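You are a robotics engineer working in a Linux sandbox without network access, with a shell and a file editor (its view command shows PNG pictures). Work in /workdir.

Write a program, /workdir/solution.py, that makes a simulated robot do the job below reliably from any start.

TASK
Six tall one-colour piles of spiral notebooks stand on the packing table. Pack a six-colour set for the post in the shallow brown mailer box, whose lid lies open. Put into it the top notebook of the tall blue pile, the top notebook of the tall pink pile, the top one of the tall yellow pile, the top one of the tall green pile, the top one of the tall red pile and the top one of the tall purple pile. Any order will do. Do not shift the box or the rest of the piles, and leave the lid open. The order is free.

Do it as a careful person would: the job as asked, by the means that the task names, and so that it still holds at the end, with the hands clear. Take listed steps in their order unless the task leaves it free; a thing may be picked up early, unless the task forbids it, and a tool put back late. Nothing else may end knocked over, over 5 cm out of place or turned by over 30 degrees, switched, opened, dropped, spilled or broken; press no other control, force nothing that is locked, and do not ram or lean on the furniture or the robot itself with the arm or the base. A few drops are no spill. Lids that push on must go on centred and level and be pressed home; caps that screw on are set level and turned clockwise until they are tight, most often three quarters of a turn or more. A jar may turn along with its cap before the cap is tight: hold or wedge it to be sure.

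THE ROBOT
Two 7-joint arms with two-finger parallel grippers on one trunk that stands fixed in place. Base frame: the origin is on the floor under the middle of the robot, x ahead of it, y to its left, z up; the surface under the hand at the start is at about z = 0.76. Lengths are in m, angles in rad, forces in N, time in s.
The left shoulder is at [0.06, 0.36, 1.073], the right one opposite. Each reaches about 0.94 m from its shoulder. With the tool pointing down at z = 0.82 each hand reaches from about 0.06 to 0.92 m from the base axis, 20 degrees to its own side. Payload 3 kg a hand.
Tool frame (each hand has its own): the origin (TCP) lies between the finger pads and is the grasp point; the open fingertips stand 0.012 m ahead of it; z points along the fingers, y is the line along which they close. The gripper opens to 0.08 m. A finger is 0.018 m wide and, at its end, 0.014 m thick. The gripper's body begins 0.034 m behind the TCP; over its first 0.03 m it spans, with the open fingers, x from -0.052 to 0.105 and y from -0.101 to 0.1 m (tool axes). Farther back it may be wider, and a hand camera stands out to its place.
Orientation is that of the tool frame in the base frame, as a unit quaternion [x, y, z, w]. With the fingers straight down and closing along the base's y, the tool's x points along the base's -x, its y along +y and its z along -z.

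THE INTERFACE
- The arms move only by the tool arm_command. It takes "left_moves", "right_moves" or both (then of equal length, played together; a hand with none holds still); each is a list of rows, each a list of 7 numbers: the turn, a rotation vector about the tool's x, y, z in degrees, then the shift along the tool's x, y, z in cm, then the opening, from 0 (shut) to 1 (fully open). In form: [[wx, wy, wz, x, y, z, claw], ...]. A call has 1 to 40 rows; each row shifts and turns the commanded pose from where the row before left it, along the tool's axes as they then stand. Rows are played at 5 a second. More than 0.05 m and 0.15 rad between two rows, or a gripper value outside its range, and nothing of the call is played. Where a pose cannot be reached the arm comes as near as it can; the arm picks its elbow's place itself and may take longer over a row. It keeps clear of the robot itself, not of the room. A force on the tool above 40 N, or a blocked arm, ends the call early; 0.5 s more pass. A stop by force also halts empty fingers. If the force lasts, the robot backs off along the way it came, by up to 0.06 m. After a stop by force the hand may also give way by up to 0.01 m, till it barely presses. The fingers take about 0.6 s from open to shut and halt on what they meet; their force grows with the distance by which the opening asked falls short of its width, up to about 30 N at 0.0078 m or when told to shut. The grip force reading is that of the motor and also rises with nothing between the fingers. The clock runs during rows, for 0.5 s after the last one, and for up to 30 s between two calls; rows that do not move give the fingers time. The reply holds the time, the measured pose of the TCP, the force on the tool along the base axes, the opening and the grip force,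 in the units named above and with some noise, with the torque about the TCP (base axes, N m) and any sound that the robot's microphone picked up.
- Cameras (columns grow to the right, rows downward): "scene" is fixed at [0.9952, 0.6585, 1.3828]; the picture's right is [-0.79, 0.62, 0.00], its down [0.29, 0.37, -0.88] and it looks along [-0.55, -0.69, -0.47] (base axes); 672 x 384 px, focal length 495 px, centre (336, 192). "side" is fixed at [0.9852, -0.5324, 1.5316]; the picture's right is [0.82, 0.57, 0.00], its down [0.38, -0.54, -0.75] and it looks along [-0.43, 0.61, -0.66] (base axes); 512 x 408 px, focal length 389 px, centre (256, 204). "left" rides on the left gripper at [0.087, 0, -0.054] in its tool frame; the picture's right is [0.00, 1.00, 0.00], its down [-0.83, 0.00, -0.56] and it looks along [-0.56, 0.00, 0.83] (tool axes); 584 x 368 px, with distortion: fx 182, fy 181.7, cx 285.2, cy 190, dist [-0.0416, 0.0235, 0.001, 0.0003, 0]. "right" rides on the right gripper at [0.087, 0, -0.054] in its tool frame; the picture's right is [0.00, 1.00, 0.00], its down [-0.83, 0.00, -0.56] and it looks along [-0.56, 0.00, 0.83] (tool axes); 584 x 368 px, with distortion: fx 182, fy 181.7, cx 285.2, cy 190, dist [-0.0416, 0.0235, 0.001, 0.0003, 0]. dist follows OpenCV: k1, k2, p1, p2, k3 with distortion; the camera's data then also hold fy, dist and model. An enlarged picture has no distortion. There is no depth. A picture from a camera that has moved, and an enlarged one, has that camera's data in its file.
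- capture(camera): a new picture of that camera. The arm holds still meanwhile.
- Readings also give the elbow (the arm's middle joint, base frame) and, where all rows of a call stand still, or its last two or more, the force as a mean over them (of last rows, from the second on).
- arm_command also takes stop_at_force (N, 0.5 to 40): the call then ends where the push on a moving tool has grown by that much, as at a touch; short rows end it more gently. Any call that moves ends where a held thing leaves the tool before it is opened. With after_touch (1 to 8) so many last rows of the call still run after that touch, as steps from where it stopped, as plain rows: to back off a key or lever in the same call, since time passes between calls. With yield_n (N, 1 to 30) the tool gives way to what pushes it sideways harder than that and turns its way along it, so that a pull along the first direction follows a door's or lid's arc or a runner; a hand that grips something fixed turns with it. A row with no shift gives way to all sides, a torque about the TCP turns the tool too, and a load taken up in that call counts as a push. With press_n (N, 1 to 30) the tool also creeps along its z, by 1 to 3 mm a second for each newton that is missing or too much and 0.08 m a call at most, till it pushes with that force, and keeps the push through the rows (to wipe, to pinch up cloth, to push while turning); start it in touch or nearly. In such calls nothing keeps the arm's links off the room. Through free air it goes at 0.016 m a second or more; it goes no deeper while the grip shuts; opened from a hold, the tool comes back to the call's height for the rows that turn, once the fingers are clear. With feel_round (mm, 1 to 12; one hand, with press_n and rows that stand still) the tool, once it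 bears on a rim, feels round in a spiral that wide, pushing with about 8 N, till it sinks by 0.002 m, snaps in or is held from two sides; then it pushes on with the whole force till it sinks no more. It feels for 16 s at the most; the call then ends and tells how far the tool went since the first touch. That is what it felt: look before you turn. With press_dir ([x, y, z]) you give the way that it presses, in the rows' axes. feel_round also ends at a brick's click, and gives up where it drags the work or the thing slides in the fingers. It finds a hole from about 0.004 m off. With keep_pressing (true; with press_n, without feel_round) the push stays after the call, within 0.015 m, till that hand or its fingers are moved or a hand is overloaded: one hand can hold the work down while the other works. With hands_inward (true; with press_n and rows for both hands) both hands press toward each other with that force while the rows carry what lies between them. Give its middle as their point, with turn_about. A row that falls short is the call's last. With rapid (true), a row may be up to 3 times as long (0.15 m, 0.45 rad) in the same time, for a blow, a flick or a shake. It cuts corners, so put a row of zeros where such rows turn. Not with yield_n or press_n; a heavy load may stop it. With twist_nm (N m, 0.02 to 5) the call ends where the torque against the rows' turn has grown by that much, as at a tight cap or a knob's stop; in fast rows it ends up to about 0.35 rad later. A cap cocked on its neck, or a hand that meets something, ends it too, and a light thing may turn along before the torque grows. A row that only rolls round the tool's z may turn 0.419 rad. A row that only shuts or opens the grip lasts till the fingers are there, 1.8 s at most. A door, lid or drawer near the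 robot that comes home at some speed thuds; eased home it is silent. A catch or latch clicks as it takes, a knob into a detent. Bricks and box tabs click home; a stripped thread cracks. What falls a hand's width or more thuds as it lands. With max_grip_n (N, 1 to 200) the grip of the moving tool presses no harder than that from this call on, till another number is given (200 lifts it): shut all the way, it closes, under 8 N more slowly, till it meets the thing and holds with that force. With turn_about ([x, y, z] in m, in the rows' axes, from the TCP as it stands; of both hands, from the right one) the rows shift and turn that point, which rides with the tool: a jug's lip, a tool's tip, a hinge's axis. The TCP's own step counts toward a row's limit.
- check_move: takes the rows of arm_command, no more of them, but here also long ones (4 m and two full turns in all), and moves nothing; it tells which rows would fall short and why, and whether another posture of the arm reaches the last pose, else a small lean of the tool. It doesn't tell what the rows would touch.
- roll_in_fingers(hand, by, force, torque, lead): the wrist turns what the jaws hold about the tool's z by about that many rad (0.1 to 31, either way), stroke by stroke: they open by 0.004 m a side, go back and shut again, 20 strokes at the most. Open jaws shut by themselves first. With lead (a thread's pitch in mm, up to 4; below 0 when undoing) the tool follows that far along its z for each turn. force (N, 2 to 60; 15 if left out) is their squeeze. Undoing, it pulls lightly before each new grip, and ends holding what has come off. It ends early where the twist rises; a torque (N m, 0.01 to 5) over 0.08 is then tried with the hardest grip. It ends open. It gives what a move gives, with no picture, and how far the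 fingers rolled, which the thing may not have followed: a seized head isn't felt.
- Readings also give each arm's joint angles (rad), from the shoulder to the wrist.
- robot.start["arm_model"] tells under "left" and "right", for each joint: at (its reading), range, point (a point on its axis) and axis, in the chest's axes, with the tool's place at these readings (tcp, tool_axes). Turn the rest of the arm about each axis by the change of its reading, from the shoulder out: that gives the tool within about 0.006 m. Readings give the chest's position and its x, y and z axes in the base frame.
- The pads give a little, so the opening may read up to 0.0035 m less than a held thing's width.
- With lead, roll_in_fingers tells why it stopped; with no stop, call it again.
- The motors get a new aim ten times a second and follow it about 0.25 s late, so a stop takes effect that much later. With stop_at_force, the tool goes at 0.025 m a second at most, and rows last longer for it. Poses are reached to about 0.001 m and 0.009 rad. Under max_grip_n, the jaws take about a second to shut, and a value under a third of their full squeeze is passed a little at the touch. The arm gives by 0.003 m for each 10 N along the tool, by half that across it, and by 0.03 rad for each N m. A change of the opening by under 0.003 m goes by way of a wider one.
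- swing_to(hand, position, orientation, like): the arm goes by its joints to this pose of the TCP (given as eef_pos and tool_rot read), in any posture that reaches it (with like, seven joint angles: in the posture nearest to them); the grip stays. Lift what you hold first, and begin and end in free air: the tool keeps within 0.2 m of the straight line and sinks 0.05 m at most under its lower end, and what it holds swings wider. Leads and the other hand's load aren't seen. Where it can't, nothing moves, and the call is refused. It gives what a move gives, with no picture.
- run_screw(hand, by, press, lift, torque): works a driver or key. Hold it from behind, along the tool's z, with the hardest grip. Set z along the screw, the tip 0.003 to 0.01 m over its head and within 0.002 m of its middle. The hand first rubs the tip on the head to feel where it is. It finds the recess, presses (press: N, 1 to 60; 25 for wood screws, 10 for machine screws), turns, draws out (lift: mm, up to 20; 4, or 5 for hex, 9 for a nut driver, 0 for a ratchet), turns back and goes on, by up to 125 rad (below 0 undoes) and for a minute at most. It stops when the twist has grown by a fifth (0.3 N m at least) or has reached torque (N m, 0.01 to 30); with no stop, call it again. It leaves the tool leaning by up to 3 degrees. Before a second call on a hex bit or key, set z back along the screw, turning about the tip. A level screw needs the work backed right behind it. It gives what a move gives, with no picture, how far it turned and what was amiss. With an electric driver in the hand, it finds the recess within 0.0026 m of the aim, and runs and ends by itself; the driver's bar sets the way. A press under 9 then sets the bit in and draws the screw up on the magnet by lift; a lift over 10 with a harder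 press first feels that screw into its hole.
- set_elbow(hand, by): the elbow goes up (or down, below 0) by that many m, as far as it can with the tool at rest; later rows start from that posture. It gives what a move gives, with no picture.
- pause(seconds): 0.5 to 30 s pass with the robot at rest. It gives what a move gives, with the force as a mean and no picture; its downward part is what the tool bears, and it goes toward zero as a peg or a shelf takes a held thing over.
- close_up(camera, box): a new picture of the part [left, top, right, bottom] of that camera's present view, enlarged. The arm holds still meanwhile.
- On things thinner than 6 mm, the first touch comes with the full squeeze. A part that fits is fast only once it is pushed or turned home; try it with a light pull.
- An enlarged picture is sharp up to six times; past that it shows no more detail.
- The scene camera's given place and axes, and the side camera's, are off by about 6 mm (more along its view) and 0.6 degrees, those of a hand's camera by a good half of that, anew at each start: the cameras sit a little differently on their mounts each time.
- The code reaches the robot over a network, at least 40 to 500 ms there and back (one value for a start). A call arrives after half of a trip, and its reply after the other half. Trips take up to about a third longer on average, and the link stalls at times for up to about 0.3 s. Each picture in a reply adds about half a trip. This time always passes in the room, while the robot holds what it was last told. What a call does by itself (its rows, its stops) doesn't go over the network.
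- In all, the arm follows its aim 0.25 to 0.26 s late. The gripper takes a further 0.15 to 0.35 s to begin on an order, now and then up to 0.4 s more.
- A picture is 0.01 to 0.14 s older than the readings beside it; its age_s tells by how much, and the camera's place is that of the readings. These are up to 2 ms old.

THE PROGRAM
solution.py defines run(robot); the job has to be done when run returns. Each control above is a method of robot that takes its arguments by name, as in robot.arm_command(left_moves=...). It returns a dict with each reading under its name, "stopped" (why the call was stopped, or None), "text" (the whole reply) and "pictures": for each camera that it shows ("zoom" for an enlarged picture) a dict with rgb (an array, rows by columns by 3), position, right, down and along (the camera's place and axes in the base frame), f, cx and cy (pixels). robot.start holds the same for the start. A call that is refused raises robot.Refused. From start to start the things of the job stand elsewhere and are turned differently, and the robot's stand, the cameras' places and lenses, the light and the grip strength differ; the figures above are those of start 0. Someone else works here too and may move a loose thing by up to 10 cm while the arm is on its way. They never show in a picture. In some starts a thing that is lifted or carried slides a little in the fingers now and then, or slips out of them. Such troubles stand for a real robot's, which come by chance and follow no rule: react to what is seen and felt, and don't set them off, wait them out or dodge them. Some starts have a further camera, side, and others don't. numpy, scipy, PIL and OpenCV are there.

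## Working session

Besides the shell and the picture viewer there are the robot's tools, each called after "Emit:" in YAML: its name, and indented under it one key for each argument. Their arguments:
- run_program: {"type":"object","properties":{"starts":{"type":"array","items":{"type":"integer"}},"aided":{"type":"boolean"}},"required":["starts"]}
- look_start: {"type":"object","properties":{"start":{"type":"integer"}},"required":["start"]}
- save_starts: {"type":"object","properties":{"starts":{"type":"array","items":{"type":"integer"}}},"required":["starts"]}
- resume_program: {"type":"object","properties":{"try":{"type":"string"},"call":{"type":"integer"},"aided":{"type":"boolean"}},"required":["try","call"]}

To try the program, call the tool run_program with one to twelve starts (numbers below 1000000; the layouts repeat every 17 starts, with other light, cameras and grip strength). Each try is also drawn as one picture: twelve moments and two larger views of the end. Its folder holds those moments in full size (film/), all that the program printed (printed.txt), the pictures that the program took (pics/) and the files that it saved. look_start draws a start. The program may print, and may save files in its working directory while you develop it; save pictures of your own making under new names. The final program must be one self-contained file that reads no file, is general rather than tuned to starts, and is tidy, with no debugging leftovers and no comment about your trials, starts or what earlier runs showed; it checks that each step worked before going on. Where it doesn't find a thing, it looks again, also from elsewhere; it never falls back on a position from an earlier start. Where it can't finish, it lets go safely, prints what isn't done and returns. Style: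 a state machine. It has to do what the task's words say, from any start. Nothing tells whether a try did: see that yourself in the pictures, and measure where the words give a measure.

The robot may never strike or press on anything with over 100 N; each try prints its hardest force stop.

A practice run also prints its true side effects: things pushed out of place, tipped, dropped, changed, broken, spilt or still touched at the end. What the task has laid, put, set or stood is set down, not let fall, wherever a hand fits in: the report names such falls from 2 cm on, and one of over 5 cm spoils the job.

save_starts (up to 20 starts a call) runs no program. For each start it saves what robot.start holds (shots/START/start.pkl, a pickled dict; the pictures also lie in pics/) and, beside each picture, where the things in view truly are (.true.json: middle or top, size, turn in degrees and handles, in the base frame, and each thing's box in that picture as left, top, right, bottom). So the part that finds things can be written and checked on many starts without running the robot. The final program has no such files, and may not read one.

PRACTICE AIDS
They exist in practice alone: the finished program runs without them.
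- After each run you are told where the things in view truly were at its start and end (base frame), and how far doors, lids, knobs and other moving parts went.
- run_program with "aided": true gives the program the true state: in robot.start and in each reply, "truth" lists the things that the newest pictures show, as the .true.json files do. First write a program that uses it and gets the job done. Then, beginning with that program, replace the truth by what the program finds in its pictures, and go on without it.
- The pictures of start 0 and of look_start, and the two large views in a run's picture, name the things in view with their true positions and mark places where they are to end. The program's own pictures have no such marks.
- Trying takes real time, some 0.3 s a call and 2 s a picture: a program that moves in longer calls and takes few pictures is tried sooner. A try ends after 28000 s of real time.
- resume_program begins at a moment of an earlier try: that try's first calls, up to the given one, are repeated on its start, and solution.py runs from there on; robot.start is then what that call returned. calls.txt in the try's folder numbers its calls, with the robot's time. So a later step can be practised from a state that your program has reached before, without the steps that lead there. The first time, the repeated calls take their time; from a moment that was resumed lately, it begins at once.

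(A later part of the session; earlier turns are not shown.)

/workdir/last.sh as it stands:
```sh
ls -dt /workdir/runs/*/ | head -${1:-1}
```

```bash
cd /workdir && cat src/40_box.py src/50_arm.py
```

```text
BOX_HALF = np.array([0.13, 0.09])
BOX_WALL = 0.003
RIM = TABLE + 0.064
LID_RISE = 0.045


def edge_field(rgb, blur):
    """Each pixel's edge, as a vector with twice its normal's angle and a length below one."""
    light = np.log(cv2.GaussianBlur(rgb.astype(np.float32), (0, 0), blur) + 25)
    mixed = cv2.transform(light, np.array([[0.33, 0.33, 0.33], [2.0, -2.0, 0.0], [0.5, 0.5, -1.0]]))
    du, dv = (cv2.Scharr(mixed, cv2.CV_32F, *order, scale=blur / 32) for order in ((1, 0), (0, 1)))
    field = np.dstack([(du * du - dv * dv).sum(2), (2 * du * dv).sum(2)])
    strength = np.sqrt(np.linalg.norm(field, axis=2, keepdims=True))
    return field / (strength * (strength + 0.04) + 1e-9)


def box_edges():
    """Points on the edges of box and lid, their directions, and the side they show to."""
    x, y = BOX_HALF
    lines = []
    for s in (1, -1):
        lines += [((-x, s * y, RIM), (x, s * y, RIM), (0, 0, 1)),
                  ((s * x, -y, RIM), (s * x, y, RIM), (0, 0, 1)),
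                  ((-x, s * y, TABLE), (x, s * y, TABLE), (0, s, -0.1)),
                  ((-x, s * y, TABLE), (-x, s * y, RIM), (0, s, -0.1)),
                  ((x, s * y, TABLE), (x, s * y, RIM), (0.7, 0.7 * s, 0)),
                  ((-x, s * y, RIM), (-2.5 * x, s * y, RIM + 0.75 * LID_RISE), (0, 0, 1))]
    lines.append(((x, -y, TABLE), (x, y, TABLE), (1, 0, -0.1)))
    rows = []
    for a, b, side in np.array(lines):
        count = round(np.linalg.norm(b - a) / 0.016)
        rows += [(a + (b - a) * (k + 0.5) / count, unit(b - a), side) for k in range(count)]
    return np.array(rows).transpose(1, 0, 2)


def box_score(views, reach):
    """Scores box poses (x, y, heading away from the lid) by the edges within reach pixels."""
    fields = [cv2.GaussianBlur(edge_field(view.rgb, 0.8), (0, 0), reach) for view in views]
    points, directions, sides = box_edges()

    def score(poses):
        poses = np.insert(poses, 2, 0.0, axis=1)
        world, ahead = placed(points, poses), placed(points + 0.002 * directions, poses)
        facing = placed(points + sides, poses) - world
        total, count = 0, 0
        for view, field in zip(views, fields):
            values, seen = view.sample(field, world)
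            seen &= (facing * (view.eye - world)).sum(2) > 0
            du, dv = np.moveaxis(view.project(ahead)[0] - view.project(world)[0], 2, 0)
            along = (values[..., 0] * (dv * dv - du * du) - values[..., 1] * 2 * du * dv) / (du * du + dv * dv + 1e-9)
            total, count = total + (along * seen).sum(1), count + seen.sum(1)
        return total / (count + 10 * len(views))

    return score


def rim_guesses(views, middle, half):
    """Box poses near the middle whose rim would lie on edges in a plan at the rim's height."""
    cell = 0.004
    grid = plan_grid(np.array([*middle, RIM]), half + 0.16, cell)
    field = np.zeros((*grid.shape[:2], 2), np.float32)
    for view in views:
        plan, seen = view.sample(cv2.GaussianBlur(view.rgb, (0, 0), 0.7), grid)
        field += edge_field(plan, 1.0) * cv2.erode(seen.astype(np.uint8), np.ones((5, 5)))[..., None]
    centre = (len(grid) - 1) / 2
    long, short = np.round(BOX_HALF / cell).astype(int)
    near = (np.linalg.norm(grid[..., :2] - middle, axis=2) < half).astype(np.uint8)
    found = []
    for heading in np.radians(np.arange(0, 180, 2.0)):
        spin = cv2.getRotationMatrix2D((centre, centre), -np.degrees(heading), 1.0)
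        along = field @ np.float32([np.cos(2 * heading), -np.sin(2 * heading)])
        along = cv2.warpAffine(along, spin, along.shape)
        walls, ends = cv2.blur(along, (1, 2 * long + 1)), cv2.blur(-along, (2 * short + 1, 1))
        parts = [np.roll(walls, s * short, 1) for s in (1, -1)] + [np.roll(ends, s * long, 0) for s in (1, -1)]
        _, value, _, peak = cv2.minMaxLoc(np.sqrt(np.maximum(parts, 0.01)).sum(0), near)
        column, row = cv2.invertAffineTransform(spin) @ (*peak, 1)
        found.append((value, *(grid[0, 0, :2] + cell * np.array([row, column])), heading))
    found = np.array(sorted(found, reverse=True))[:, 1:]
    return np.vstack([found, found + (0, 0, np.pi)])


def fit_box(views, pose):
    """The exact pose of a box that stands about there, and its score."""
    pose, _ = climb(box_score(views, 2.5), pose, (0.006, 0.006, 0.03), 5, 80)
    return climb(box_score(views, 0.6), pose, (0.0015, 0.0015, 0.008), 7, 60)


def find_box(views, middle, half, last=None):
    """The best box pose near the middle and its score; with last, one that is headed like it."""
    guesses = rim_guesses(views, middle, half)
    found = []
    if last is not None:
        guesses[:, 2] = last[2] + (guesses[:, 2] - last[2] + np.pi) % (2 * np.pi) - np.pi
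        guesses = guesses[abs(guesses[:, 2] - last[2]) < 0.8]
        found.append(fit_box(views, last))
    guesses = guesses[np.argsort(-box_score(views, 2.0)(guesses))]
    while len(guesses) and len(found) < 3:
        found.append(fit_box(views, guesses[0]))
        guesses = guesses[np.linalg.norm((guesses - guesses[0]) * (1, 1, 0.1), axis=1) > 0.02]
    return max(found, key=lambda f: f[1])


OPEN = 0.08
HAND_BALLS = np.array([(0, y, -0.07, 0.036) for y in (-0.07, -0.025, 0.025, 0.07)] + [(0.091, 0, -0.063, 0.02)])
ARM_RADII = np.array([0.09, 0.08, 0.08, 0.065, 0.06, 0.06, 0.065, 0.06])


class Setback(Exception):
    """A step did not work out."""


def between(a, b, step, swivel):
    """Evenly spaced poses after a, up to b."""
    rotvec = turn_of(a[1].T @ b[1])
    count = max(1, int(np.ceil(max(np.linalg.norm(b[0] - a[0]) / step, np.linalg.norm(rotvec) / swivel) - 1e-6)))
    return [(a[0] + (b[0] - a[0]) * k / count, a[1] @ turn(rotvec * k / count)) for k in range(1, count + 1)]


def shifted(pose, by):
    return pose[0] + by, pose[1]


def look_pose(eye, target, heading):
    """The tool pose whose camera looks from eye at target, the picture's foot toward the heading."""
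    along = unit(np.subtract(target, eye))
    right = unit(np.cross(level(heading), along))
    axes = np.column_stack([right, np.cross(along, right), along]) @ LENS_AXES.T
    return eye - axes @ LENS, axes


def arm_balls(points, axes, tool):
    """Centres of the balls that fill an arm from its elbow to its flange, for each posture."""
    elbow, wrist, tcp, z = points[:, 3], points[:, 4], points[:, 7], tool[:, :, 2]
    return np.stack([elbow, (2 * elbow + wrist) / 3, (elbow + 2 * wrist) / 3, wrist, wrist + 0.06 * axes[:, 5],
                     wrist - 0.06 * axes[:, 5], tcp - 0.21 * z, tcp - 0.13 * z], 1)


def clearance(centres, radii, blocks):
    """The least gap between each set of balls and the blocks (middle, heading, half sizes, top)."""
    gaps = []
    for middle, heading, half, top in blocks:
        offset = centres[..., :2] - middle[:2]
        outside = np.stack([abs(offset @ level(heading)[:2]) - half[0],
                            abs(offset @ level(heading + np.pi / 2)[:2]) - half[1], centres[..., 2] - top], -1)
        gaps.append((np.linalg.norm(np.maximum(outside, 0), axis=-1) - radii).min(-1))
    return np.min(gaps, 0)


class Arm:
    """One arm with its gripper and camera. aim is the pose that it was last told to take."""

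    def __init__(self, robot, name):
        self.robot, self.name, self.reply = robot, name, robot.start
        self.outward = 1 if name == "left" else -1
        self.kin = Kinematics(robot.start["arm_model"][name], robot.start["chest position"], robot.start["chest axes"])
        self.aim, self.opening = self.pose(), OPEN
        self.mount, self.calibrated, self.parked = np.zeros(6), False, False

    def read(self, key):
        return np.array(self.reply[f"{self.name}_{key}"])

    def pose(self):
        return self.read("eef_pos"), Rotation.from_quat(self.read("tool_rot")).as_matrix()

    def holding(self):
        return self.opening == 0 and 0.004 < self.read("grip_width") < 0.016

    def body(self):
        """Points that fill the whole arm as it stands."""
        points, axes, tool = self.kin.forward(self.read("joint angles"))
        shoulder = self.kin.shoulder
        return np.vstack([arm_balls(points, axes, tool)[0], points[0, 7] - 0.04 * tool[0, :, 2],
                          (shoulder + points[0, 3]) / 2, shoulder, shoulder - 0.15 * UP, shoulder - 0.3 * UP])

    def drawn_in(self, pose):
        """The pose, shifted toward the shoulder as far as the arm needs to reach it with ease."""
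        reach = pose[0] - 0.21 * pose[1][:, 2] - self.kin.shoulder
        out = reach * (1, 1, 0)
        return shifted(pose, -unit(out) * max(0, np.linalg.norm(out) - np.sqrt(0.71**2 - reach[2] ** 2)))

    def play(self, rows, **options):
        """Plays rows, and tells whether they ran to their end."""
        for first in range(0, len(rows), 40):
            moves = {f"{self.name}_moves": np.array(rows[first:first + 40], float).tolist()}
            self.reply = self.robot.arm_command(**moves, **options)
            if self.reply["stopped"]:
                self.aim = self.pose()
                return False
        return True

    def rows(self, way, step, swivel):
        rows = []
        for goal in way:
            for position, axes in between(self.aim, goal, step, swivel):
                rows.append([*np.degrees(turn_of(self.aim[1].T @ axes)),
                             *(100 * (position - self.aim[0]) @ self.aim[1]), self.opening / OPEN])
                self.aim = position, axes
        return rows

    def follow(self, way, step=0.025, swivel=0.1):
        if not self.play(self.rows(way, step, swivel)):
            raise Setback(self.reply["stopped"])

    def feel(self, way, force, step=0.005):
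        """Follows the way slowly till the hand meets something, and tells whether it did."""
        return not self.play(self.rows(way, step, 0.06), stop_at_force=force)

    def grip(self, width, rows=1):
        widths = np.linspace(self.opening, width, rows + 1)[1:]
        self.opening = width
        self.play([[0] * 6 + [min(w / OPEN, 1)] for w in widths])

    def swing(self, pose, postures):
        quaternion = Rotation.from_matrix(pose[1]).as_quat()
        for posture in postures[:10]:
            try:
                self.reply = self.robot.swing_to(hand=self.name, position=pose[0].tolist(),
                                                 orientation=quaternion.tolist(), like=posture.tolist())
            except self.robot.Refused:
                continue
            self.aim, self.parked = pose, False
            if self.reply["stopped"]:
                self.aim = self.pose()
                raise Setback(self.reply["stopped"])
            return
        raise Setback(f"the {self.name} arm cannot get there")

    def rate(self, way, blocks, other):
        """The postures from which the arm can follow this way, best first, and their costs."""
        q = first = self.kin.postures(*way[0])
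        cost = np.zeros(len(q))
        for pose in [way[0]] + [p for a, b in zip(way, way[1:]) for p in between(a, b, 0.04, 0.2)]:
            if not len(q):
                break
            q, reached = self.kin.solve(q, *pose, 6)
            points, axes, tool = self.kin.forward(q)
            balls = arm_balls(points, axes, tool)
            ease = np.linalg.svd(self.kin.jacobian(points, axes), compute_uv=False)[:, -1]
            play = np.minimum(q - self.kin.low, self.kin.high - q).min(1)
            room = clearance(balls, ARM_RADII, blocks)
            apart = np.linalg.norm(balls[:, :, None] - other, axis=-1).min((1, 2)) - 0.18
            good = reached & (room > 0.005) & (apart > 0) & (points[:, 3, 2] > self.kin.shoulder[2])
            strain = 0.1 / (ease + 0.003) + 0.25 / (play + 0.05) + 0.05 / (abs(room) + 0.005) + 0.05 / (abs(apart) + 0.01)
            q, first, cost = q[good], first[good], np.maximum(cost, strain)[good]
        cost = cost + 0.3 * np.linalg.norm(first - self.read("joint angles"), axis=1)
        return first[np.argsort(cost)], np.sort(cost)

    def swing_room(self, posture, blocks):
        """The least gap to the blocks that arm, hand and load leave on a swing to this posture."""
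        points, axes, tool = self.kin.forward(np.linspace(self.read("joint angles"), posture, 20))
        balls = np.vstack([HAND_BALLS, (0, 0, 0.085 if self.holding() else -0.02, 0.055)])
        centres = points[:, 7:] + balls[:, :3] @ tool.transpose(0, 2, 1)
        return min(clearance(centres, balls[:, 3], blocks).min(),
                   clearance(arm_balls(points, axes, tool), ARM_RADII, blocks).min())

    def look(self, middle=None, half=0.0):
        """A view from the hand; enlarged to a level square round the middle, if that is given."""
        self.reply = self.robot.pause(seconds=0.5)
        if middle is None:
            picture = self.robot.capture(camera=self.name)["pictures"][self.name]
        else:
            whole = View(self.robot.start["pictures"][self.name], self.mount, OPEN)
            whole.eye, whole.axes = self.aim[0] + self.aim[1] @ LENS, self.aim[1] @ LENS_AXES
            pixels = whole.project(middle + half * np.array([level(a) for a in np.arange(0, 6.2, 0.4)]))[0]
            low = np.clip(pixels.min(0), 0, whole.size - 40)
            high = np.clip(pixels.max(0), low + 40, whole.size)
            picture = self.robot.close_up(camera=self.name, box=[int(v) for v in (*low, *high)])["pictures"]["zoom"]
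        return View(picture, self.mount, float(self.read("grip_width")))
```

```bash
cd /workdir && cat src/60_ways.py src/70_job.py; cat build.sh devwrap.py pr.sh
```

```text
PAD_HEEL, PAD_TIP = -0.005, 0.012
HOOK_PITCH, PINCH_PITCH, LAY_PITCH = np.radians([48, 30, 57])
LAYER = 0.0105


def propping(foot, heading, side, slope, pitch, length, opening=OPEN):
    """The tool pose whose lower pad props a notebook with its heel, this length up from the foot."""
    heel = foot + length * (UP * np.sin(slope) - level(heading) * np.cos(slope))
    axes = pitched(heading, pitch, side)
    return heel + side * axes[:, 1] * (opening / 2 - 0.0005) - axes[:, 2] * PAD_HEEL, axes


class Pick:
    """Poses to hook a notebook's overhanging end, raise it, pinch it and lift it off."""

    def __init__(self, cover, side):
        self.side = side
        ahead = level(cover[3])
        end = placed(np.array([[-BOOK_LENGTH / 2, 0, -BOOK_THICKNESS]]), cover[None])[0, 0]

        def hooked(degrees, pitch):
            return propping(end + BOOK_LENGTH * ahead, cover[3], side, np.radians(degrees), pitch, BOOK_LENGTH - 0.007)

        under, raised = shifted(hooked(0, HOOK_PITCH), -0.005 * UP), hooked(13, PINCH_PITCH)
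        self.start = shifted(under, 0.16 * UP - 0.06 * ahead)
        self.looks = [shifted(under, 0.1 * UP + 0.01 * ahead), shifted(under, 0.025 * UP - 0.04 * ahead)]
        self.hook = [shifted(under, 0.008 * UP - 0.03 * ahead), shifted(under, -0.024 * ahead), under]
        self.tilt = [hooked(4, HOOK_PITCH), raised]
        self.lift = [shifted(raised, 0.03 * UP), (raised[0] + 0.14 * UP - 0.1 * ahead, under[1])]
        self.way = [self.start] + self.looks + self.hook + self.tilt + self.lift


class Lay:
    """Poses to stand a notebook on its foot across the box and let its held end down.

    place is the box's end (+1 away from the lid) and the long wall that the foot goes to.
    """

    def __init__(self, arm, box, place, layers, side, steepest):
        self.place, self.side, self.steepest = place, side, steepest
        heading = box[2] + place[1] * np.pi / 2
        ahead = level(heading)
        wall = np.array([*box[:2], TABLE + BOX_WALL + layers * LAYER])
        wall += 0.058 * place[0] * level(box[2]) + (BOX_HALF[1] - BOX_WALL) * ahead
        length = BOOK_LENGTH - 0.0055
        self.cover = np.array([*(wall + BOOK_THICKNESS * UP - (BOOK_LENGTH / 2 + 0.003) * ahead), heading])

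        # The gripper's body has to stay over the rim, and the upper finger off the cover.
        for pitch in np.arange(steepest, 0, -0.01):
            heel = RIM + 0.004 - 0.029 * np.sin(pitch) + 0.055 * np.cos(pitch)
            slope = np.arcsin(max(heel - wall[2], 0.024) / length)
            if pitch - slope < np.radians(69):
                break
        stand = propping(wall - 0.013 * ahead, heading, side, LAY_PITCH, LAY_PITCH, length, 0.009)
        near = shifted(stand, -0.024 * stand[1][:, 2])
        self.over = shifted(near, (RIM + 0.015 - wall[2]) * UP)
        self.down, self.touch = near, shifted(stand, 0.004 * stand[1][:, 2])
        self.lower = [propping(wall - 0.003 * ahead, heading, side, a, b, length)
                      for a, b in np.linspace((np.radians(36), LAY_PITCH), (slope, pitch), 6)]
        gap = BOOK_LENGTH + 0.005 + (PAD_TIP - PAD_HEEL) * np.cos(pitch) - length * np.cos(slope)
        self.out = shifted(self.lower[-1], -gap * ahead)
        self.away = [shifted(self.out, 0.06 * UP), shifted(self.over, 0.05 * UP)]
        self.hover = arm.drawn_in((np.array([*box[:2], RIM + 0.28]) + 0.04 * stand[1][:, 0] - 0.02 * ahead, stand[1]))
        self.way = [self.hover, self.over, self.down, self.touch] + self.lower[::5] + [self.out] + self.away


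TALL = TABLE + 0.09
SURVEY_VIEWS = [((0.36, 0.2, 1.33), (0.52, 0.14, 0.76), 0.0), ((0.55, 0.3, 1.26), (0.68, 0.05, 0.8), -1.2),
                ((0.62, -0.02, 1.24), (0.72, 0.15, 0.8), 1.0)]
FURTHER_VIEWS = [((0.6, 0.3, 1.25), (0.75, 0.3, 0.8), 0.0), ((0.45, 0.0, 1.3), (0.4, 0.1, 0.8), 1.5),
                 ((0.5, 0.1, 1.2), (0.85, 0.1, 0.85), 0.0)]
CALIBRATION_VIEWS = [(-0.4, 38, -10, (-0.12, -0.1, 0.2)), (-0.6, 65, 50, (0.03, -0.13, 0.26)),
                     (0.5, 45, 20, (-0.21, -0.03, 0.28))]
STACK_COST = (3, 0, 0, 10, 20)


class Job:
    """The state machine: each state is a method that returns the next one."""

    def __init__(self, robot):
        self.robot = robot
        self.arms = [Arm(robot, name) for name in HANDS]
        self.arm = self.colour = self.pick = self.lay = self.box = None
        self.views, self.piles, self.stacks, self.todo = [], {}, {}, []

    def run(self):
        state = self.survey
        while state:
            try:
                state = state()
            except (Setback, self.robot.Refused) as setback:
                print(f"{state.__name__}: {setback}")
                state = self.regroup

    def other(self, arm):
        return self.arms[arm is self.arms[0]]

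    def row_blocks(self):
        """The row of piles and whatever stands beside them, as one block."""
        if not self.piles:
            return [(np.array([1.0, 0.0]), 0, (0.6, 1), TABLE + 0.22)]
        covers = np.array(list(self.piles.values()))
        return [(np.array([covers[:, 0].min() + 0.38, 0]), 0, (0.5, 1), covers[:, 2].max())]

    def blocks(self):
        blocks = [(np.zeros(2), 0, (9, 9), TABLE), (np.zeros(2), 0, (0.03, 0.03), 2)]
        blocks += [(c[:3] + 0.012 * level(c[3]), c[3], (0.075, 0.055), c[2]) for c in self.piles.values()]
        if self.box is not None:
            middle, heading = self.box[:2], self.box[2]
            blocks += [(middle - back * level(heading)[:2], heading, half, RIM + rise)
                       for back, half, rise in ((0, BOX_HALF, 0), (0.2, (0.07, 0.09), 0.026), (0.36, (0.1, 0.14), 0.06))]
        return blocks

    def rate(self, arm, way):
        return arm.rate(way, self.blocks(), self.other(arm).body())

    def go(self, arm, way):
        """Swings the arm to the start of the way, in a posture that suits all of it."""
        postures = self.rate(arm, way)[0][:20]
        blocks = self.blocks() + self.row_blocks()
        arm.swing(way[0], sorted(postures, key=lambda q: -min(round(arm.swing_room(q, blocks), 2), 0.02)))

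    def park(self, arm):
        if not arm.parked:
            mirror = np.array([1, arm.outward, 1])
            self.go(arm, [look_pose((0.25, 0.75, 1.35) * mirror, (0.45, 0.6, TABLE) * mirror, -0.3 * arm.outward)])
            arm.parked = True

    def tour(self, arm, poses, middle=None, half=0.0):
        """Views from those of the poses that the arm can take."""
        self.park(self.other(arm))
        views = []
        for pose in poses:
            if len(self.rate(arm, [pose])[0]):
                self.go(arm, [pose])
                views.append(arm.look(middle, half))
        return views

    def lays(self, arm, side):
        """The ways in which this arm can lay a notebook in the box, cheapest first."""
        found = []
        for place in itertools.product((1, -1), repeat=2):
            layers = len(self.stacks.get(place, ()))
            if (place[0], -place[1]) in self.stacks or layers >= len(STACK_COST):
                continue
            for steepest in np.radians([90, 80, 70, 60]):
                lay = Lay(arm, self.box, place, layers, side, steepest)
                costs = self.rate(arm, lay.way)[1]
                if len(costs):
                    hand = np.array([position + HAND_BALLS[:, :3] @ axes.T for position, axes in lay.way])
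                    room = clearance(hand, HAND_BALLS[:, 3], self.row_blocks()).min()
                    found.append((costs[0] - 12 * steepest + STACK_COST[layers] + 600 * max(0, 0.03 - room), lay))
                    if costs[0] < 5:
                        break
        return sorted(found, key=lambda f: f[0])

    def survey(self):
        for spots in (SURVEY_VIEWS, FURTHER_VIEWS):
            for arm in self.arms:
                mirror = np.array([1, arm.outward, 1])
                self.views += self.tour(arm, [look_pose(eye * mirror, target * mirror, heading * arm.outward)
                                              for eye, target, heading in spots])
            for colour in HUES:
                cover, score = find_cover(self.views, colour, TALL, TALL + 0.18)
                NOTE('pile', colour, cover, score)
                if score > 0.5:
                    cover[3] = (cover[3] + np.pi / 2) % np.pi - np.pi / 2
                    self.piles[colour] = cover
            box, score = find_box(self.views, (0.5, 0), 0.5)
            NOTE('box', 'survey', box, score)
            self.box = box if score > 0.44 else None
            if self.box is not None and len(self.piles) == len(HUES):
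                break
        if self.box is None:
            return self.finish
        row = sorted(self.piles, key=lambda colour: -self.piles[colour][1])
        half = len(row) // 2
        shares = [[(self.arms[0], colour) for colour in row[:half]], [(self.arms[1], colour) for colour in row[half:][::-1]]]
        self.todo = sum(shares[::1 if self.box[1] < 0 else -1], [])
        return self.choose

    def choose(self):
        if not self.todo:
            return self.finish
        self.arm, self.colour = self.todo.pop(0)
        self.park(self.other(self.arm))
        return self.inspect if self.arm.calibrated else self.calibrate

    def calibrate(self):
        arm = self.arm
        row = sorted(self.piles.values(), key=lambda cover: -arm.outward * cover[1])
        middle = np.mean([cover[:3] for cover in row[:4]], 0)
        poses = []
        for side in (1, -1):
            for heading, pitch, roll, spot in CALIBRATION_VIEWS[::side]:
                axes = pitched(side * heading, np.radians(pitch), side) @ turn(-side * np.radians(roll) * UP)
                offset = axes @ (LENS + LENS_AXES @ np.multiply(spot, (side, 1, 1)))
                poses.append(arm.drawn_in((middle - offset, axes)))
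        mount = find_mount(self.tour(arm, poses, middle, 0.15), middle)
        NOTE('mount', arm.name, mount, middle)
        if mount is None:
            raise Setback("the camera's place on the hand was not found")
        arm.mount, arm.calibrated = mount, True
        return self.inspect

    def inspect(self):
        arm, cover = self.arm, self.piles[self.colour]
        options = []
        for side in (1, -1):
            costs, lays = self.rate(arm, Pick(cover, side).way)[1], self.lays(arm, side)
            if len(costs) and lays:
                options.append((costs[0] + lays[0][0], side))
        if not options:
            raise Setback("out of reach")
        pick = Pick(cover, min(options)[1])
        self.go(arm, pick.way)
        views = []
        for pose in pick.looks:
            arm.follow([pose, pose])
            views.append(arm.look(cover[:3], 0.08))
        cover, score = fit_cover(views, self.colour, cover)
        NOTE('cover', self.colour, cover, score)
        if score < 0.6:
            raise Setback("the notebook is not where it was")
        self.pick = Pick(cover, pick.side)
        return self.take

    def take(self):
        arm, pick = self.arm, self.pick
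        if arm.feel(pick.hook, 5):
            raise Setback("the finger met something on its way under the notebook")
        arm.follow(pick.tilt, 0.005, 0.05)
        arm.grip(0.016, 6)
        arm.grip(0)
        NOTE('hand', 'shut', arm)
        if not arm.holding():
            raise Setback("the fingers missed the notebook")
        arm.follow(pick.lift, 0.02)
        return self.carry

    def carry(self):
        arm = self.arm
        lays = self.lays(arm, self.pick.side)
        if not lays:
            raise Setback("the box is out of reach")
        lay = lays[0][1]
        self.go(arm, lay.way)
        if not arm.holding():
            raise Setback("the notebook slipped out")
        box, score = find_box([arm.look()], self.box[:2], 0.12, self.box)
        NOTE('box', 'hover', box, score)
        if score < 0.4 or np.linalg.norm((box - self.box) * (1, 1, 0.1)) > 0.012:
            return self.refind_box
        self.box = box
        self.lay = Lay(arm, box, lay.place, len(self.stacks.get(lay.place, ())), lay.side, lay.steepest)
        return self.put

    def refind_box(self):
        arm, middle = self.arm, np.array([*self.box[:2], RIM])
        out = (middle - arm.kin.shoulder) * (1, 1, 0)
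        heading = np.arctan2(out[1], out[0])
        eye = middle + 0.42 * UP - unit(out) * max(0, np.linalg.norm(out) - 0.5)
        box, score = find_box(self.tour(arm, [look_pose(eye, middle, heading)]), self.box[:2], 0.2)
        NOTE('box', 'again', box, score)
        if score < 0.44:
            raise Setback("the box was not found")
        self.box = box
        return self.carry

    def put(self):
        arm, lay = self.arm, self.lay
        arm.follow([lay.over], 0.02)
        if arm.feel([lay.down], 2):
            raise Setback("the notebook met something on its way into the box")
        arm.feel([lay.touch], 2, 0.0015)
        NOTE('hand', 'touch', arm, lay)
        if not arm.holding():
            raise Setback("the notebook slipped out")
        arm.grip(0.018)
        arm.follow(lay.lower[:1], 0.004)
        arm.grip(OPEN, 5)
        NOTE('hand', 'open', arm, lay)
        arm.follow(lay.lower[1:], 0.006)
        NOTE('hand', 'low', arm, lay)
        arm.follow([lay.out], 0.002)
        NOTE('hand', 'out', arm, lay)
        arm.follow(lay.away)
        return self.verify

    def verify(self):
        view = self.arm.look()
        values, seen = view.sample(tint(view, self.colour), placed(cover_outline(-0.02), self.lay.cover[None]))
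        NOTE('verify', self.colour, seen.mean(), values[seen].mean())
        self.arm.follow([self.lay.hover])
        if (values * seen).sum() <= 0.5 * seen.sum():
            raise Setback("the notebook does not lie in its place")
        self.stacks.setdefault(self.lay.place, []).append(self.colour)
        return self.choose

    def regroup(self):
        self.arm.grip(OPEN)
        self.arm.follow([shifted(self.arm.aim, max(0.01, 1.08 - self.arm.aim[0][2]) * UP)])
        for arm in (self.arm,):
                mirror = np.array([1, arm.outward, 1])
                self.tour(arm, [look_pose(eye * mirror, target * mirror, heading * arm.outward)
                                              for eye, target, heading in SURVEY_VIEWS])
        return None

    def finish(self):
        for arm in self.arms:
            self.park(arm)
        packed = sum(self.stacks.values(), [])
        missing = [colour for colour in HUES if colour not in packed]
        print("Not packed: " + ", ".join(missing) if missing else "All six notebooks are in the box.")


def run(robot):
    Job(robot).run()
# sh build.sh [dev]
if [ "$1" = dev ]; then cat src/*.py devwrap.py > solution.py; else cat src/*.py | grep -v '^ *NOTE(' > solution.py; fi
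python3 -m py_compile solution.py


import pickle as _pk
np.set_printoptions(precision=1,suppress=True,linewidth=200)
_T={'truth':[],'rec':[],'t':0,'state':'','all':{}}
def _near(name,p,tr=None):
    return min([t for t in (tr or _T['truth']) if t['name']==name],key=lambda t:np.linalg.norm(np.array(t['centre'])-p),default=None)
def NOTE(kind,tag,*a):
    s=''
    try:
        if kind in('pile','cover'):
            t=_near('spiral notebook',a[0][:3],list(_T['all'].values()) if kind=='pile' else None)
            s='%s err %s ang %s score %.2f'%(np.round(1000*a[0][:3]),t and 1000*(a[0][:3]-t['centre']-[0,0.0047,0.004]),np.degrees(a[0][3:]),a[1])
        elif kind=='box':
            t=_T.get('box'); s='%s err %s score %.2f'%(a[0]*[1000,1000,57.3],t and np.array([*1000*(a[0][:2]-t['centre'][:2]),(np.degrees(a[0][2])-t['yaw']+180)%360-180]),a[1])
        elif kind=='mount': s=str(a[0] is not None and 1000*a[0]); _T['rec'].append(('middle',tag,a[1],None))
        elif kind=='hand':
            arm=a[0]; p,R=arm.pose(); w=arm.read('grip_width'); h=level(a[1].cover[3]) if len(a)>1 else unit(R[:,2]*[1,1,0])
            n=R[:,1]*np.sign(R[:,1]@(h+UP)); ridge=p-n*(w/2-0.0005)+R[:,2]*PAD_HEEL
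            t=_near('spiral notebook',ridge+h*0.03); b=_T.get('box'); s='w %.1f'%(1000*w)
            if t:
                al=np.radians(t['tilt']); ax=h*np.cos(al)-UP*np.sin(al); nn=h*np.sin(al)+UP*np.cos(al); c=np.array(t['centre'])
                s+=' tilt %2d b %5.1f foot %5.1f box %s'%(t['tilt'],1000*(0.0625+(ridge-c)@ax),87+1000*(b['centre']-(c+ax*0.0625-nn*0.004))@h,b['centre'][:2])
        else: s=' '.join(str(np.round(x,3).tolist()) if not isinstance(x,str) and x is not None else str(x) for x in a)
    except Exception as e: s=repr(e)
    print('#%4.0f'%_T['t'],kind,tag,s)
class _Spy:
    def __init__(s,r): s._r=r; s.Refused=r.Refused; s.start={k:v for k,v in r.start.items() if k!='truth'}; s._see(r.start)
    def _see(s,rep):
        _T['t']=rep.get('time_s',_T['t']); _T['truth']=rep.get('truth',[]); _T['box']=_near('mailer box',0) or _T.get('box')
        for t in _T['truth']: _T['all'][(t['name'],tuple(t['centre']))]=t
    def __getattr__(s,n):
        def f(**k):
            try: rep=getattr(s._r,n)(**k)
            except s.Refused as e: print('# refused',n,str(e)[:150]); raise
            s._see(rep)
            for c,p in rep.get('pictures',{}).items():
                import sys as _s
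                fr=_s._getframe()
                while fr.f_back and fr.f_back.f_code.co_name!='run': fr=fr.f_back
                _T['rec'].append((fr.f_code.co_name,k.get('camera'),dict(p),_T['truth']))
            return {k:v for k,v in rep.items() if k!='truth'}
        return f
_run=run
def run(robot):
    try: _run(_Spy(robot))
    finally: _pk.dump(_T['rec'],open('rec.pkl','wb')); print(' '*3000)
for d in $(ls -d runs/$(basename $(sh last.sh) | cut -c1-3)_*); do echo "== $d"; grep -v "^ *$" $d/printed.txt | grep -E "${1:-.}" | cut -c1-${2:-170}; done
```

```bash
cd /workdir && sh build.sh dev && cat exp/base.py exp/head.py && ls exp && cat exp/e5.py
```

```text
import pickle
np.set_printoptions(precision=3,suppress=True,linewidth=200)
RIDGE_Z=-0.005
HAND_SPHERES=np.array([[x,y,z,r] for x in(-0.012,0.012) for y in(-0.09,-0.045,0,0.045,0.09) for z,r in((-0.044,0.01),(-0.09,0.018))]+[[0.091,0,-0.063,0.018],[-0.035,0,-0.062,0.02]])
ARM_RADII=np.array([0.09,0.08,0.08,0.065,0.06,0.06,0.065,0.06])
def arm_spheres(points,axes,tool):
    e,w,t,z=points[:,3],points[:,4],points[:,7],tool[:,:,2]
    return np.stack([e,(2*e+w)/3,(e+2*w)/3,w,w+0.06*axes[:,5],w-0.06*axes[:,5],t-0.21*z,t-0.13*z],1)
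def clearance(c,r,blocks):
    out=np.full(len(c),1.0)
    for (mid,yaw,half,top) in blocks:
        d=c-mid; loc=np.stack([abs(d@level(yaw))-half[0],abs(d@level(yaw+np.pi/2))-half[1],c[...,2]-top],-1)
        out=np.minimum(out,(np.linalg.norm(np.maximum(loc,0),axis=-1)-r).min(1))
    return out
def between(a,b,step,swivel):
    rv=turn_of(a[1].T@b[1]); n=max(1,int(np.ceil(max(np.linalg.norm(b[0]-a[0])/step,np.linalg.norm(rv)/swivel)-1e-6)))
    return [(a[0]+(b[0]-a[0])*k/n,a[1]@turn(rv*k/n)) for k in range(1,n+1)]
class Arm:
    def __init__(s,robot,name):
        s.r=robot; s.name=name; st=robot.start; s.reply=st
        s.kin=Kinematics(st['arm_model'][name],st['chest position'],st['chest axes']); s.aim=s.pose; s.claw=1.0
    def read(s,k): return np.array(s.reply[s.name+'_'+k])
    @property
    def pose(s): return s.read('eef_pos'),Rotation.from_quat(s.read('tool_rot')).as_matrix()
    def log(s,what):
        p,R=s.pose
        print('%6.1f'%s.reply['time_s'],s.name[0],what,'err',np.round(1000*(p-s.aim[0]),1),'%.2f'%np.degrees(np.linalg.norm(turn_of(R@s.aim[1].T))),'F',s.read('force'),'w',s.read('grip_width'),'q',s.read('joint angles').round(2),s.reply['stopped'] or '',[l for l in s.reply['text'].split('\n') if not l.startswith(('left','right','chest','time'))] or '')
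    def move(s,way,step=0.03,swivel=0.1,rest=0,**kw):
        rows=[]
        for goal in way:
            for p,R in between(s.aim,goal,step,swivel):
                rows.append([*np.degrees(turn_of(s.aim[1].T@R)),*(100*s.aim[1].T@(p-s.aim[0])),s.claw]); s.aim=(p,R)
        rows=np.array(rows+[[0]*6+[s.claw]]*rest).tolist()
        for i in range(0,len(rows),40):
            s.reply=s.r.arm_command(**{s.name+'_moves':rows[i:i+40]},**kw)
            if s.reply['stopped']: s.log('move'); s.aim=s.pose; return False
        s.log('move'); return True
    def grip(s,w,n=1):
        rows=[[0]*6+[float(c)] for c in np.linspace(s.claw,w/0.08,n+1)[1:]]; s.claw=w/0.08
        s.reply=s.r.arm_command(**{s.name+'_moves':rows}); s.log('grip')
    def rate(s,way,blocks,other):
        q=q0=s.kin.postures(*way[0])
        if not len(q): return q,np.zeros(0)
        cost=np.zeros(len(q)); ok=np.ones(len(q),bool)
        poses=[way[0]]+[p for a,b in zip(way,way[1:]) for p in between(a,b,0.04,0.2)]
        for pose in poses:
            q,reached=s.kin.solve(q,*pose,6); P,A,T=s.kin.forward(q)
            sv=np.linalg.svd(s.kin.jacobian(P,A),compute_uv=False)[:,-1]; m=np.minimum(q-s.kin.low,s.kin.high-q).min(1)
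            c=arm_spheres(P,A,T); room=clearance(c,ARM_RADII,blocks)
            apart=np.linalg.norm(c[:,:,None]-other,axis=-1).min((1,2))-0.2
            ok&=reached&(room>0.005)&(apart>0)&(P[:,3,2]>1.08)
            cost=np.maximum(cost,0.1/(sv+0.003)+0.25/(m+0.05)+0.05/(np.maximum(room,0)+0.005)+0.05/(np.maximum(apart,0)+0.02))
        cost=cost+0.3*np.linalg.norm(q0-s.read('joint angles'),axis=1)
        order=[i for i in np.argsort(cost) if ok[i]]
        return q0[order],cost[order]
    def swing(s,pose,qs):
        for q in qs[:8]:
            try:
                s.reply=s.r.swing_to(hand=s.name,position=pose[0].tolist(),orientation=Rotation.from_matrix(pose[1]).as_quat().tolist(),like=q.tolist())
            except s.r.Refused as e:
                print('refused',q,e); continue
            s.aim=pose; s.log('swing dq %.2f'%abs(q-s.read('joint angles')).max()); return True
        raise RuntimeError('no swing')
    def body(s):
        P,A,T=s.kin.forward(s.read('joint angles'))
        sh=s.kin.shoulder
        return np.vstack([arm_spheres(P,A,T)[0],P[0,7]-0.04*T[0,:,2],sh,(sh+P[0,3])/2,sh-0.15*UP,sh-0.3*UP])
CAM=np.array([0.087,0,-0.054]); CAMR=np.array([[0,1,0],[-0.826,0,-0.5636],[-0.5636,0,0.826]]).T
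def look_pose(eye,at,heading):
    along=unit(np.subtract(at,eye)); right=unit(np.cross(level(heading),along)); 
    R=Rotation.from_matrix(np.column_stack([right,np.cross(along,right),along])@CAMR.T).as_matrix()
    return np.array(eye)-R@CAM,R
def ridge_pose(ridge,heading,pitch,side,w=0.08):
    R=pitched(heading,pitch,side)
    return ridge+side*R[:,1]*(w/2-0.0005)-R[:,2]*RIDGE_Z,R
def run(robot):
    arms={h:Arm(robot,h) for h in HANDS}; oth={'left':arms['right'],'right':arms['left']}
    def nearest(truth,name,p): return min([t for t in truth if t['name']==name],key=lambda t:np.linalg.norm(np.array(t['centre'])-p),default=None)
    def st(arm,p,tag=''):
        t=nearest(arm.reply['truth'],'spiral notebook',p); print('            book',tag,t and (t['centre'],t['yaw'],t['tilt'],t['foot_top_z'],'in hand',1000*(t['centre']-arm.pose[0])@arm.pose[1])); return t
    truth=robot.start['truth']; box=nearest(truth,'mailer box',0); print(box)
    nb=[t for t in truth if t['name']=='spiral notebook']
    tops=sorted([t for t in nb if not any(abs(o['centre'][1]-t['centre'][1])<0.05 and o['centre'][2]>t['centre'][2] for o in nb)],key=lambda t:t['centre'][1])
    def blocks():
        c=np.array(box['centre']); y=np.radians(box['yaw'])
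        return [(c,y,(9,9),0.76),(c,y,(0.13,0.09),0.824),(c-0.2*level(y),y,(0.07,0.09),0.85),(c-0.36*level(y),y,(0.1,0.14),0.885),(np.zeros(3),0,(0.03,0.03),2)]+[(np.array(t['centre'])+[0.012,0,0],0,(0.075,0.055),t['centre'][2]+0.006) for t in tops]
    def goto(arm,way):
        qs,c=arm.rate(way,blocks(),oth[arm.name].body()); print('   cost',c[:1],len(c)); arm.swing(way[0],qs)
    def park(arm):
        sg=1 if arm.name=='left' else -1
        goto(arm,[look_pose([0.25,sg*0.75,1.35],[0.45,sg*0.6,0.76],-sg*0.3)])
base.py
e1.py
e2.py
e3.py
e4.py
e5.py
head.py
lib.py
    rec=[]
    def snap(arm,tag,pts=None):
        if pts is None: r=robot.capture(camera=arm.name); pic=r['pictures'][arm.name]
        else:
            p,R=arm.pose; d=(np.array(pts)-p-R@CAM)@R@CAMR; uv=d[:,:2]/d[:,2:]*182+[287,187]
            lo=np.clip(uv.min(0)-8,0,[560,340]); hi=np.clip(uv.max(0)+8,lo+20,[584,368])
            r=robot.close_up(camera=arm.name,box=[int(v) for v in(*lo,*hi)]); pic=r['pictures']['zoom']
        rec.append((tag,arm.name,arm.pose,{k:v for k,v in pic.items()},r['truth'])); return r['truth']
    def state(arm,tag,h,wall):
        p,R=arm.pose; w=arm.read('grip_width'); n=R[:,1]*np.sign(R[:,1]@(h+UP)); ridge=p-n*(w/2-0.0005)+R[:,2]*RIDGE_Z
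        t=nearest(arm.reply['truth'],'spiral notebook',ridge+h*0.03); b=nearest(arm.reply['truth'],'mailer box',0)
        if t is None: return
        a=np.radians(t['tilt']); ax=h*np.cos(a)-UP*np.sin(a); nn=h*np.sin(a)+UP*np.cos(a); c=np.array(t['centre'])
        print('      # %-8s tilt %2d  b %5.1f  off %5.1f foot %5.1f  F %s box %s'%(tag,t['tilt'],1000*(0.0625+(ridge-c)@ax),1000*((c-ridge)@nn-0.004),1000*(wall-(c+ax*0.0625-nn*0.004))@h,arm.read('force'),b and np.round(1000*(np.array(b['centre'])-box['centre'])[:2])))
    try:
        park(arms['left']); last='right'; heights={1:0,-1:0}
        order=[0,1,2,5,4,3]
        for n,i in enumerate(order):
            t=tops[i]; c=np.array(t['centre']); arm=arms['right' if i<3 else 'left']
            print('=== book',i,c)
            if last!=arm.name: park(arms[last])
            last=arm.name; hd=level(0); th=np.radians(48); tc=np.radians(CLOSE[n%3][0]); a0=np.radians(CLOSE[n%3][1])
            far=c+hd*0.0625-UP*0.004+[0,0.003,0]; L=0.125-0.007
            def pickway(side):
                arc=lambda a,t=th:ridge_pose(far+L*(-hd*np.cos(a)+UP*np.sin(a)),0,t,side)
                p,R=arc(0); top,T=arc(a0,tc)
                return [(p-hd*0.08+UP*0.13,R),(p-hd*0.02+UP*0.07,R),(p-hd*0.035+UP*0.005,R),(p-hd*0.025-UP*0.005,R),(p-UP*0.005,R),arc(a0/3),(top,T),(top+UP*0.03,T),(top-hd*0.1+UP*0.15,R)]
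            tp=np.radians(57)
            def placeway(side,slot,sign,end):
                c=np.array(box['centre']); y=np.radians(box['yaw']); head=y+sign*np.pi/2; h=level(head)
                foot=c+level(y)*slot*0.058+h*(0.087-0.014); foot[2]=0.763+heights[slot]
                def arc(a,pitch,w=0.08,L=0.118): return ridge_pose(foot+L*(-h*np.cos(a)+UP*np.sin(a)),head,pitch,side,w)
                p,R=arc(tp,tp,0.009,0.1125); p1=p-R[:,2]*0.03
                while True:
                    low=0.828-(0.029*np.sin(end)-0.055*np.cos(end)); a1=np.arcsin(max(low-foot[2],0.024)/0.118)
                    if end-a1<np.radians(69): break
                    end-=0.01
                hi=p1.copy(); hi[2]=1.13; v=hi-arm.kin.shoulder; v[2]=0; hi-=unit(v)*max(0,np.linalg.norm(v)-0.68)
                way=[(hi,R),(p1+UP*0.07,R),(p1,R),(p,R)]+[arc(a,pp) for a,pp in zip(np.linspace(tp-np.radians(17.5),a1,7),np.linspace(tp,end,7))]
                e,E=way[-1]
                return way+[(e-h*0.018,E),(e-h*0.018+UP*0.06,E)],foot,h
            def options(sides):
                out=[]
                for side in sides:
                  for slot in (1,-1):
                    if heights[slot]>0.025: continue
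                    for sign in (1,-1):
                        for end in (90,80,70,60):
                            way,foot,h=placeway(side,slot,sign,np.radians(end)); qs,cs=arm.rate(way,blocks(),oth[arm.name].body())
                            if len(cs): out.append((round(cs[0]+(90-end)*0.2,2),side,slot,sign,end))
                            if len(cs) and cs[0]<5: break
                return sorted(out)
            pc={sd:arm.rate(pickway(sd),blocks(),oth[arm.name].body())[1] for sd in(1,-1)}
            op=options([sd for sd in pc if len(pc[sd])]); print({k:v[:1] for k,v in pc.items()},[tuple(map(float,o)) for o in op[:5]])
            side=min(op,key=lambda o:o[0]+pc[o[1]][0])[1]
            way=pickway(side); goto(arm,way)
            arm.move(way[1:3],rest=1)
            arm.move(way[3:5],step=0.006,rest=1); state(arm,'under',hd,far); arm.move(way[5:7],step=0.005,swivel=0.05); state(arm,'raised',hd,far)
            arm.grip(0.016,CLOSE[n%3][2]); state(arm,'half',hd,far); arm.grip(0); state(arm,'shut',hd,far)
            arm.move(way[7:],step=0.02); state(arm,'lifted',hd,far)
            if arm.read('grip_width')<0.004: print('LOST'); arm.grip(0.08); continue
            box=nearest(arm.reply['truth'],'mailer box',0) or box
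            _,_,slot,sign,end=options([side])[0]; way,foot,h=placeway(side,slot,sign,np.radians(end)); goto(arm,way)
            tr=snap(arm,'boxhigh'); b2=nearest(tr,'mailer box',0)
            moved=np.linalg.norm(np.subtract(b2['centre'],box['centre']))>0.015; box=b2
            if moved:
                print('BOX MOVED',b2); _,_,slot,sign,end=options([side])[0]; way,foot,h=placeway(side,slot,sign,np.radians(end)); goto(arm,way)
            way,foot,h=placeway(side,slot,sign,np.radians(end)); wall=foot+h*0.014
            arm.move(way[1:3],step=0.02); state(arm,'above',h,wall)
            if arm.read('grip_width')<0.004: print('LOST'); arm.grip(0.08); arm.move(way[:1]); continue
            arm.move(way[3:4],step=0.0015,stop_at_force=2.0); state(arm,'touch',h,wall)
            print('      # touch at',1000*(way[3][0]-arm.pose[0])@way[3][1][:,2],'end',end)
            arm.grip(0.018); state(arm,'loose',h,wall); arm.move(way[3:4],step=0.004); state(arm,'pushed',h,wall); arm.grip(0.08,5); state(arm,'open',h,wall)
            arm.move(way[5:8],step=0.006); state(arm,'low1',h,wall); arm.move(way[8:11],step=0.006); state(arm,'low2',h,wall)
            arm.move(way[11:12],step=0.002); state(arm,'out',h,wall)
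            arm.move([way[12],way[1],way[0]]); state(arm,'away',h,wall); heights[slot]+=0.01
    finally:
        pickle.dump(rec,open('rec.pkl','wb')); print(' '*3000)
CLOSE=[(30,13,6),(30,10,10),(35,16,1)]
```

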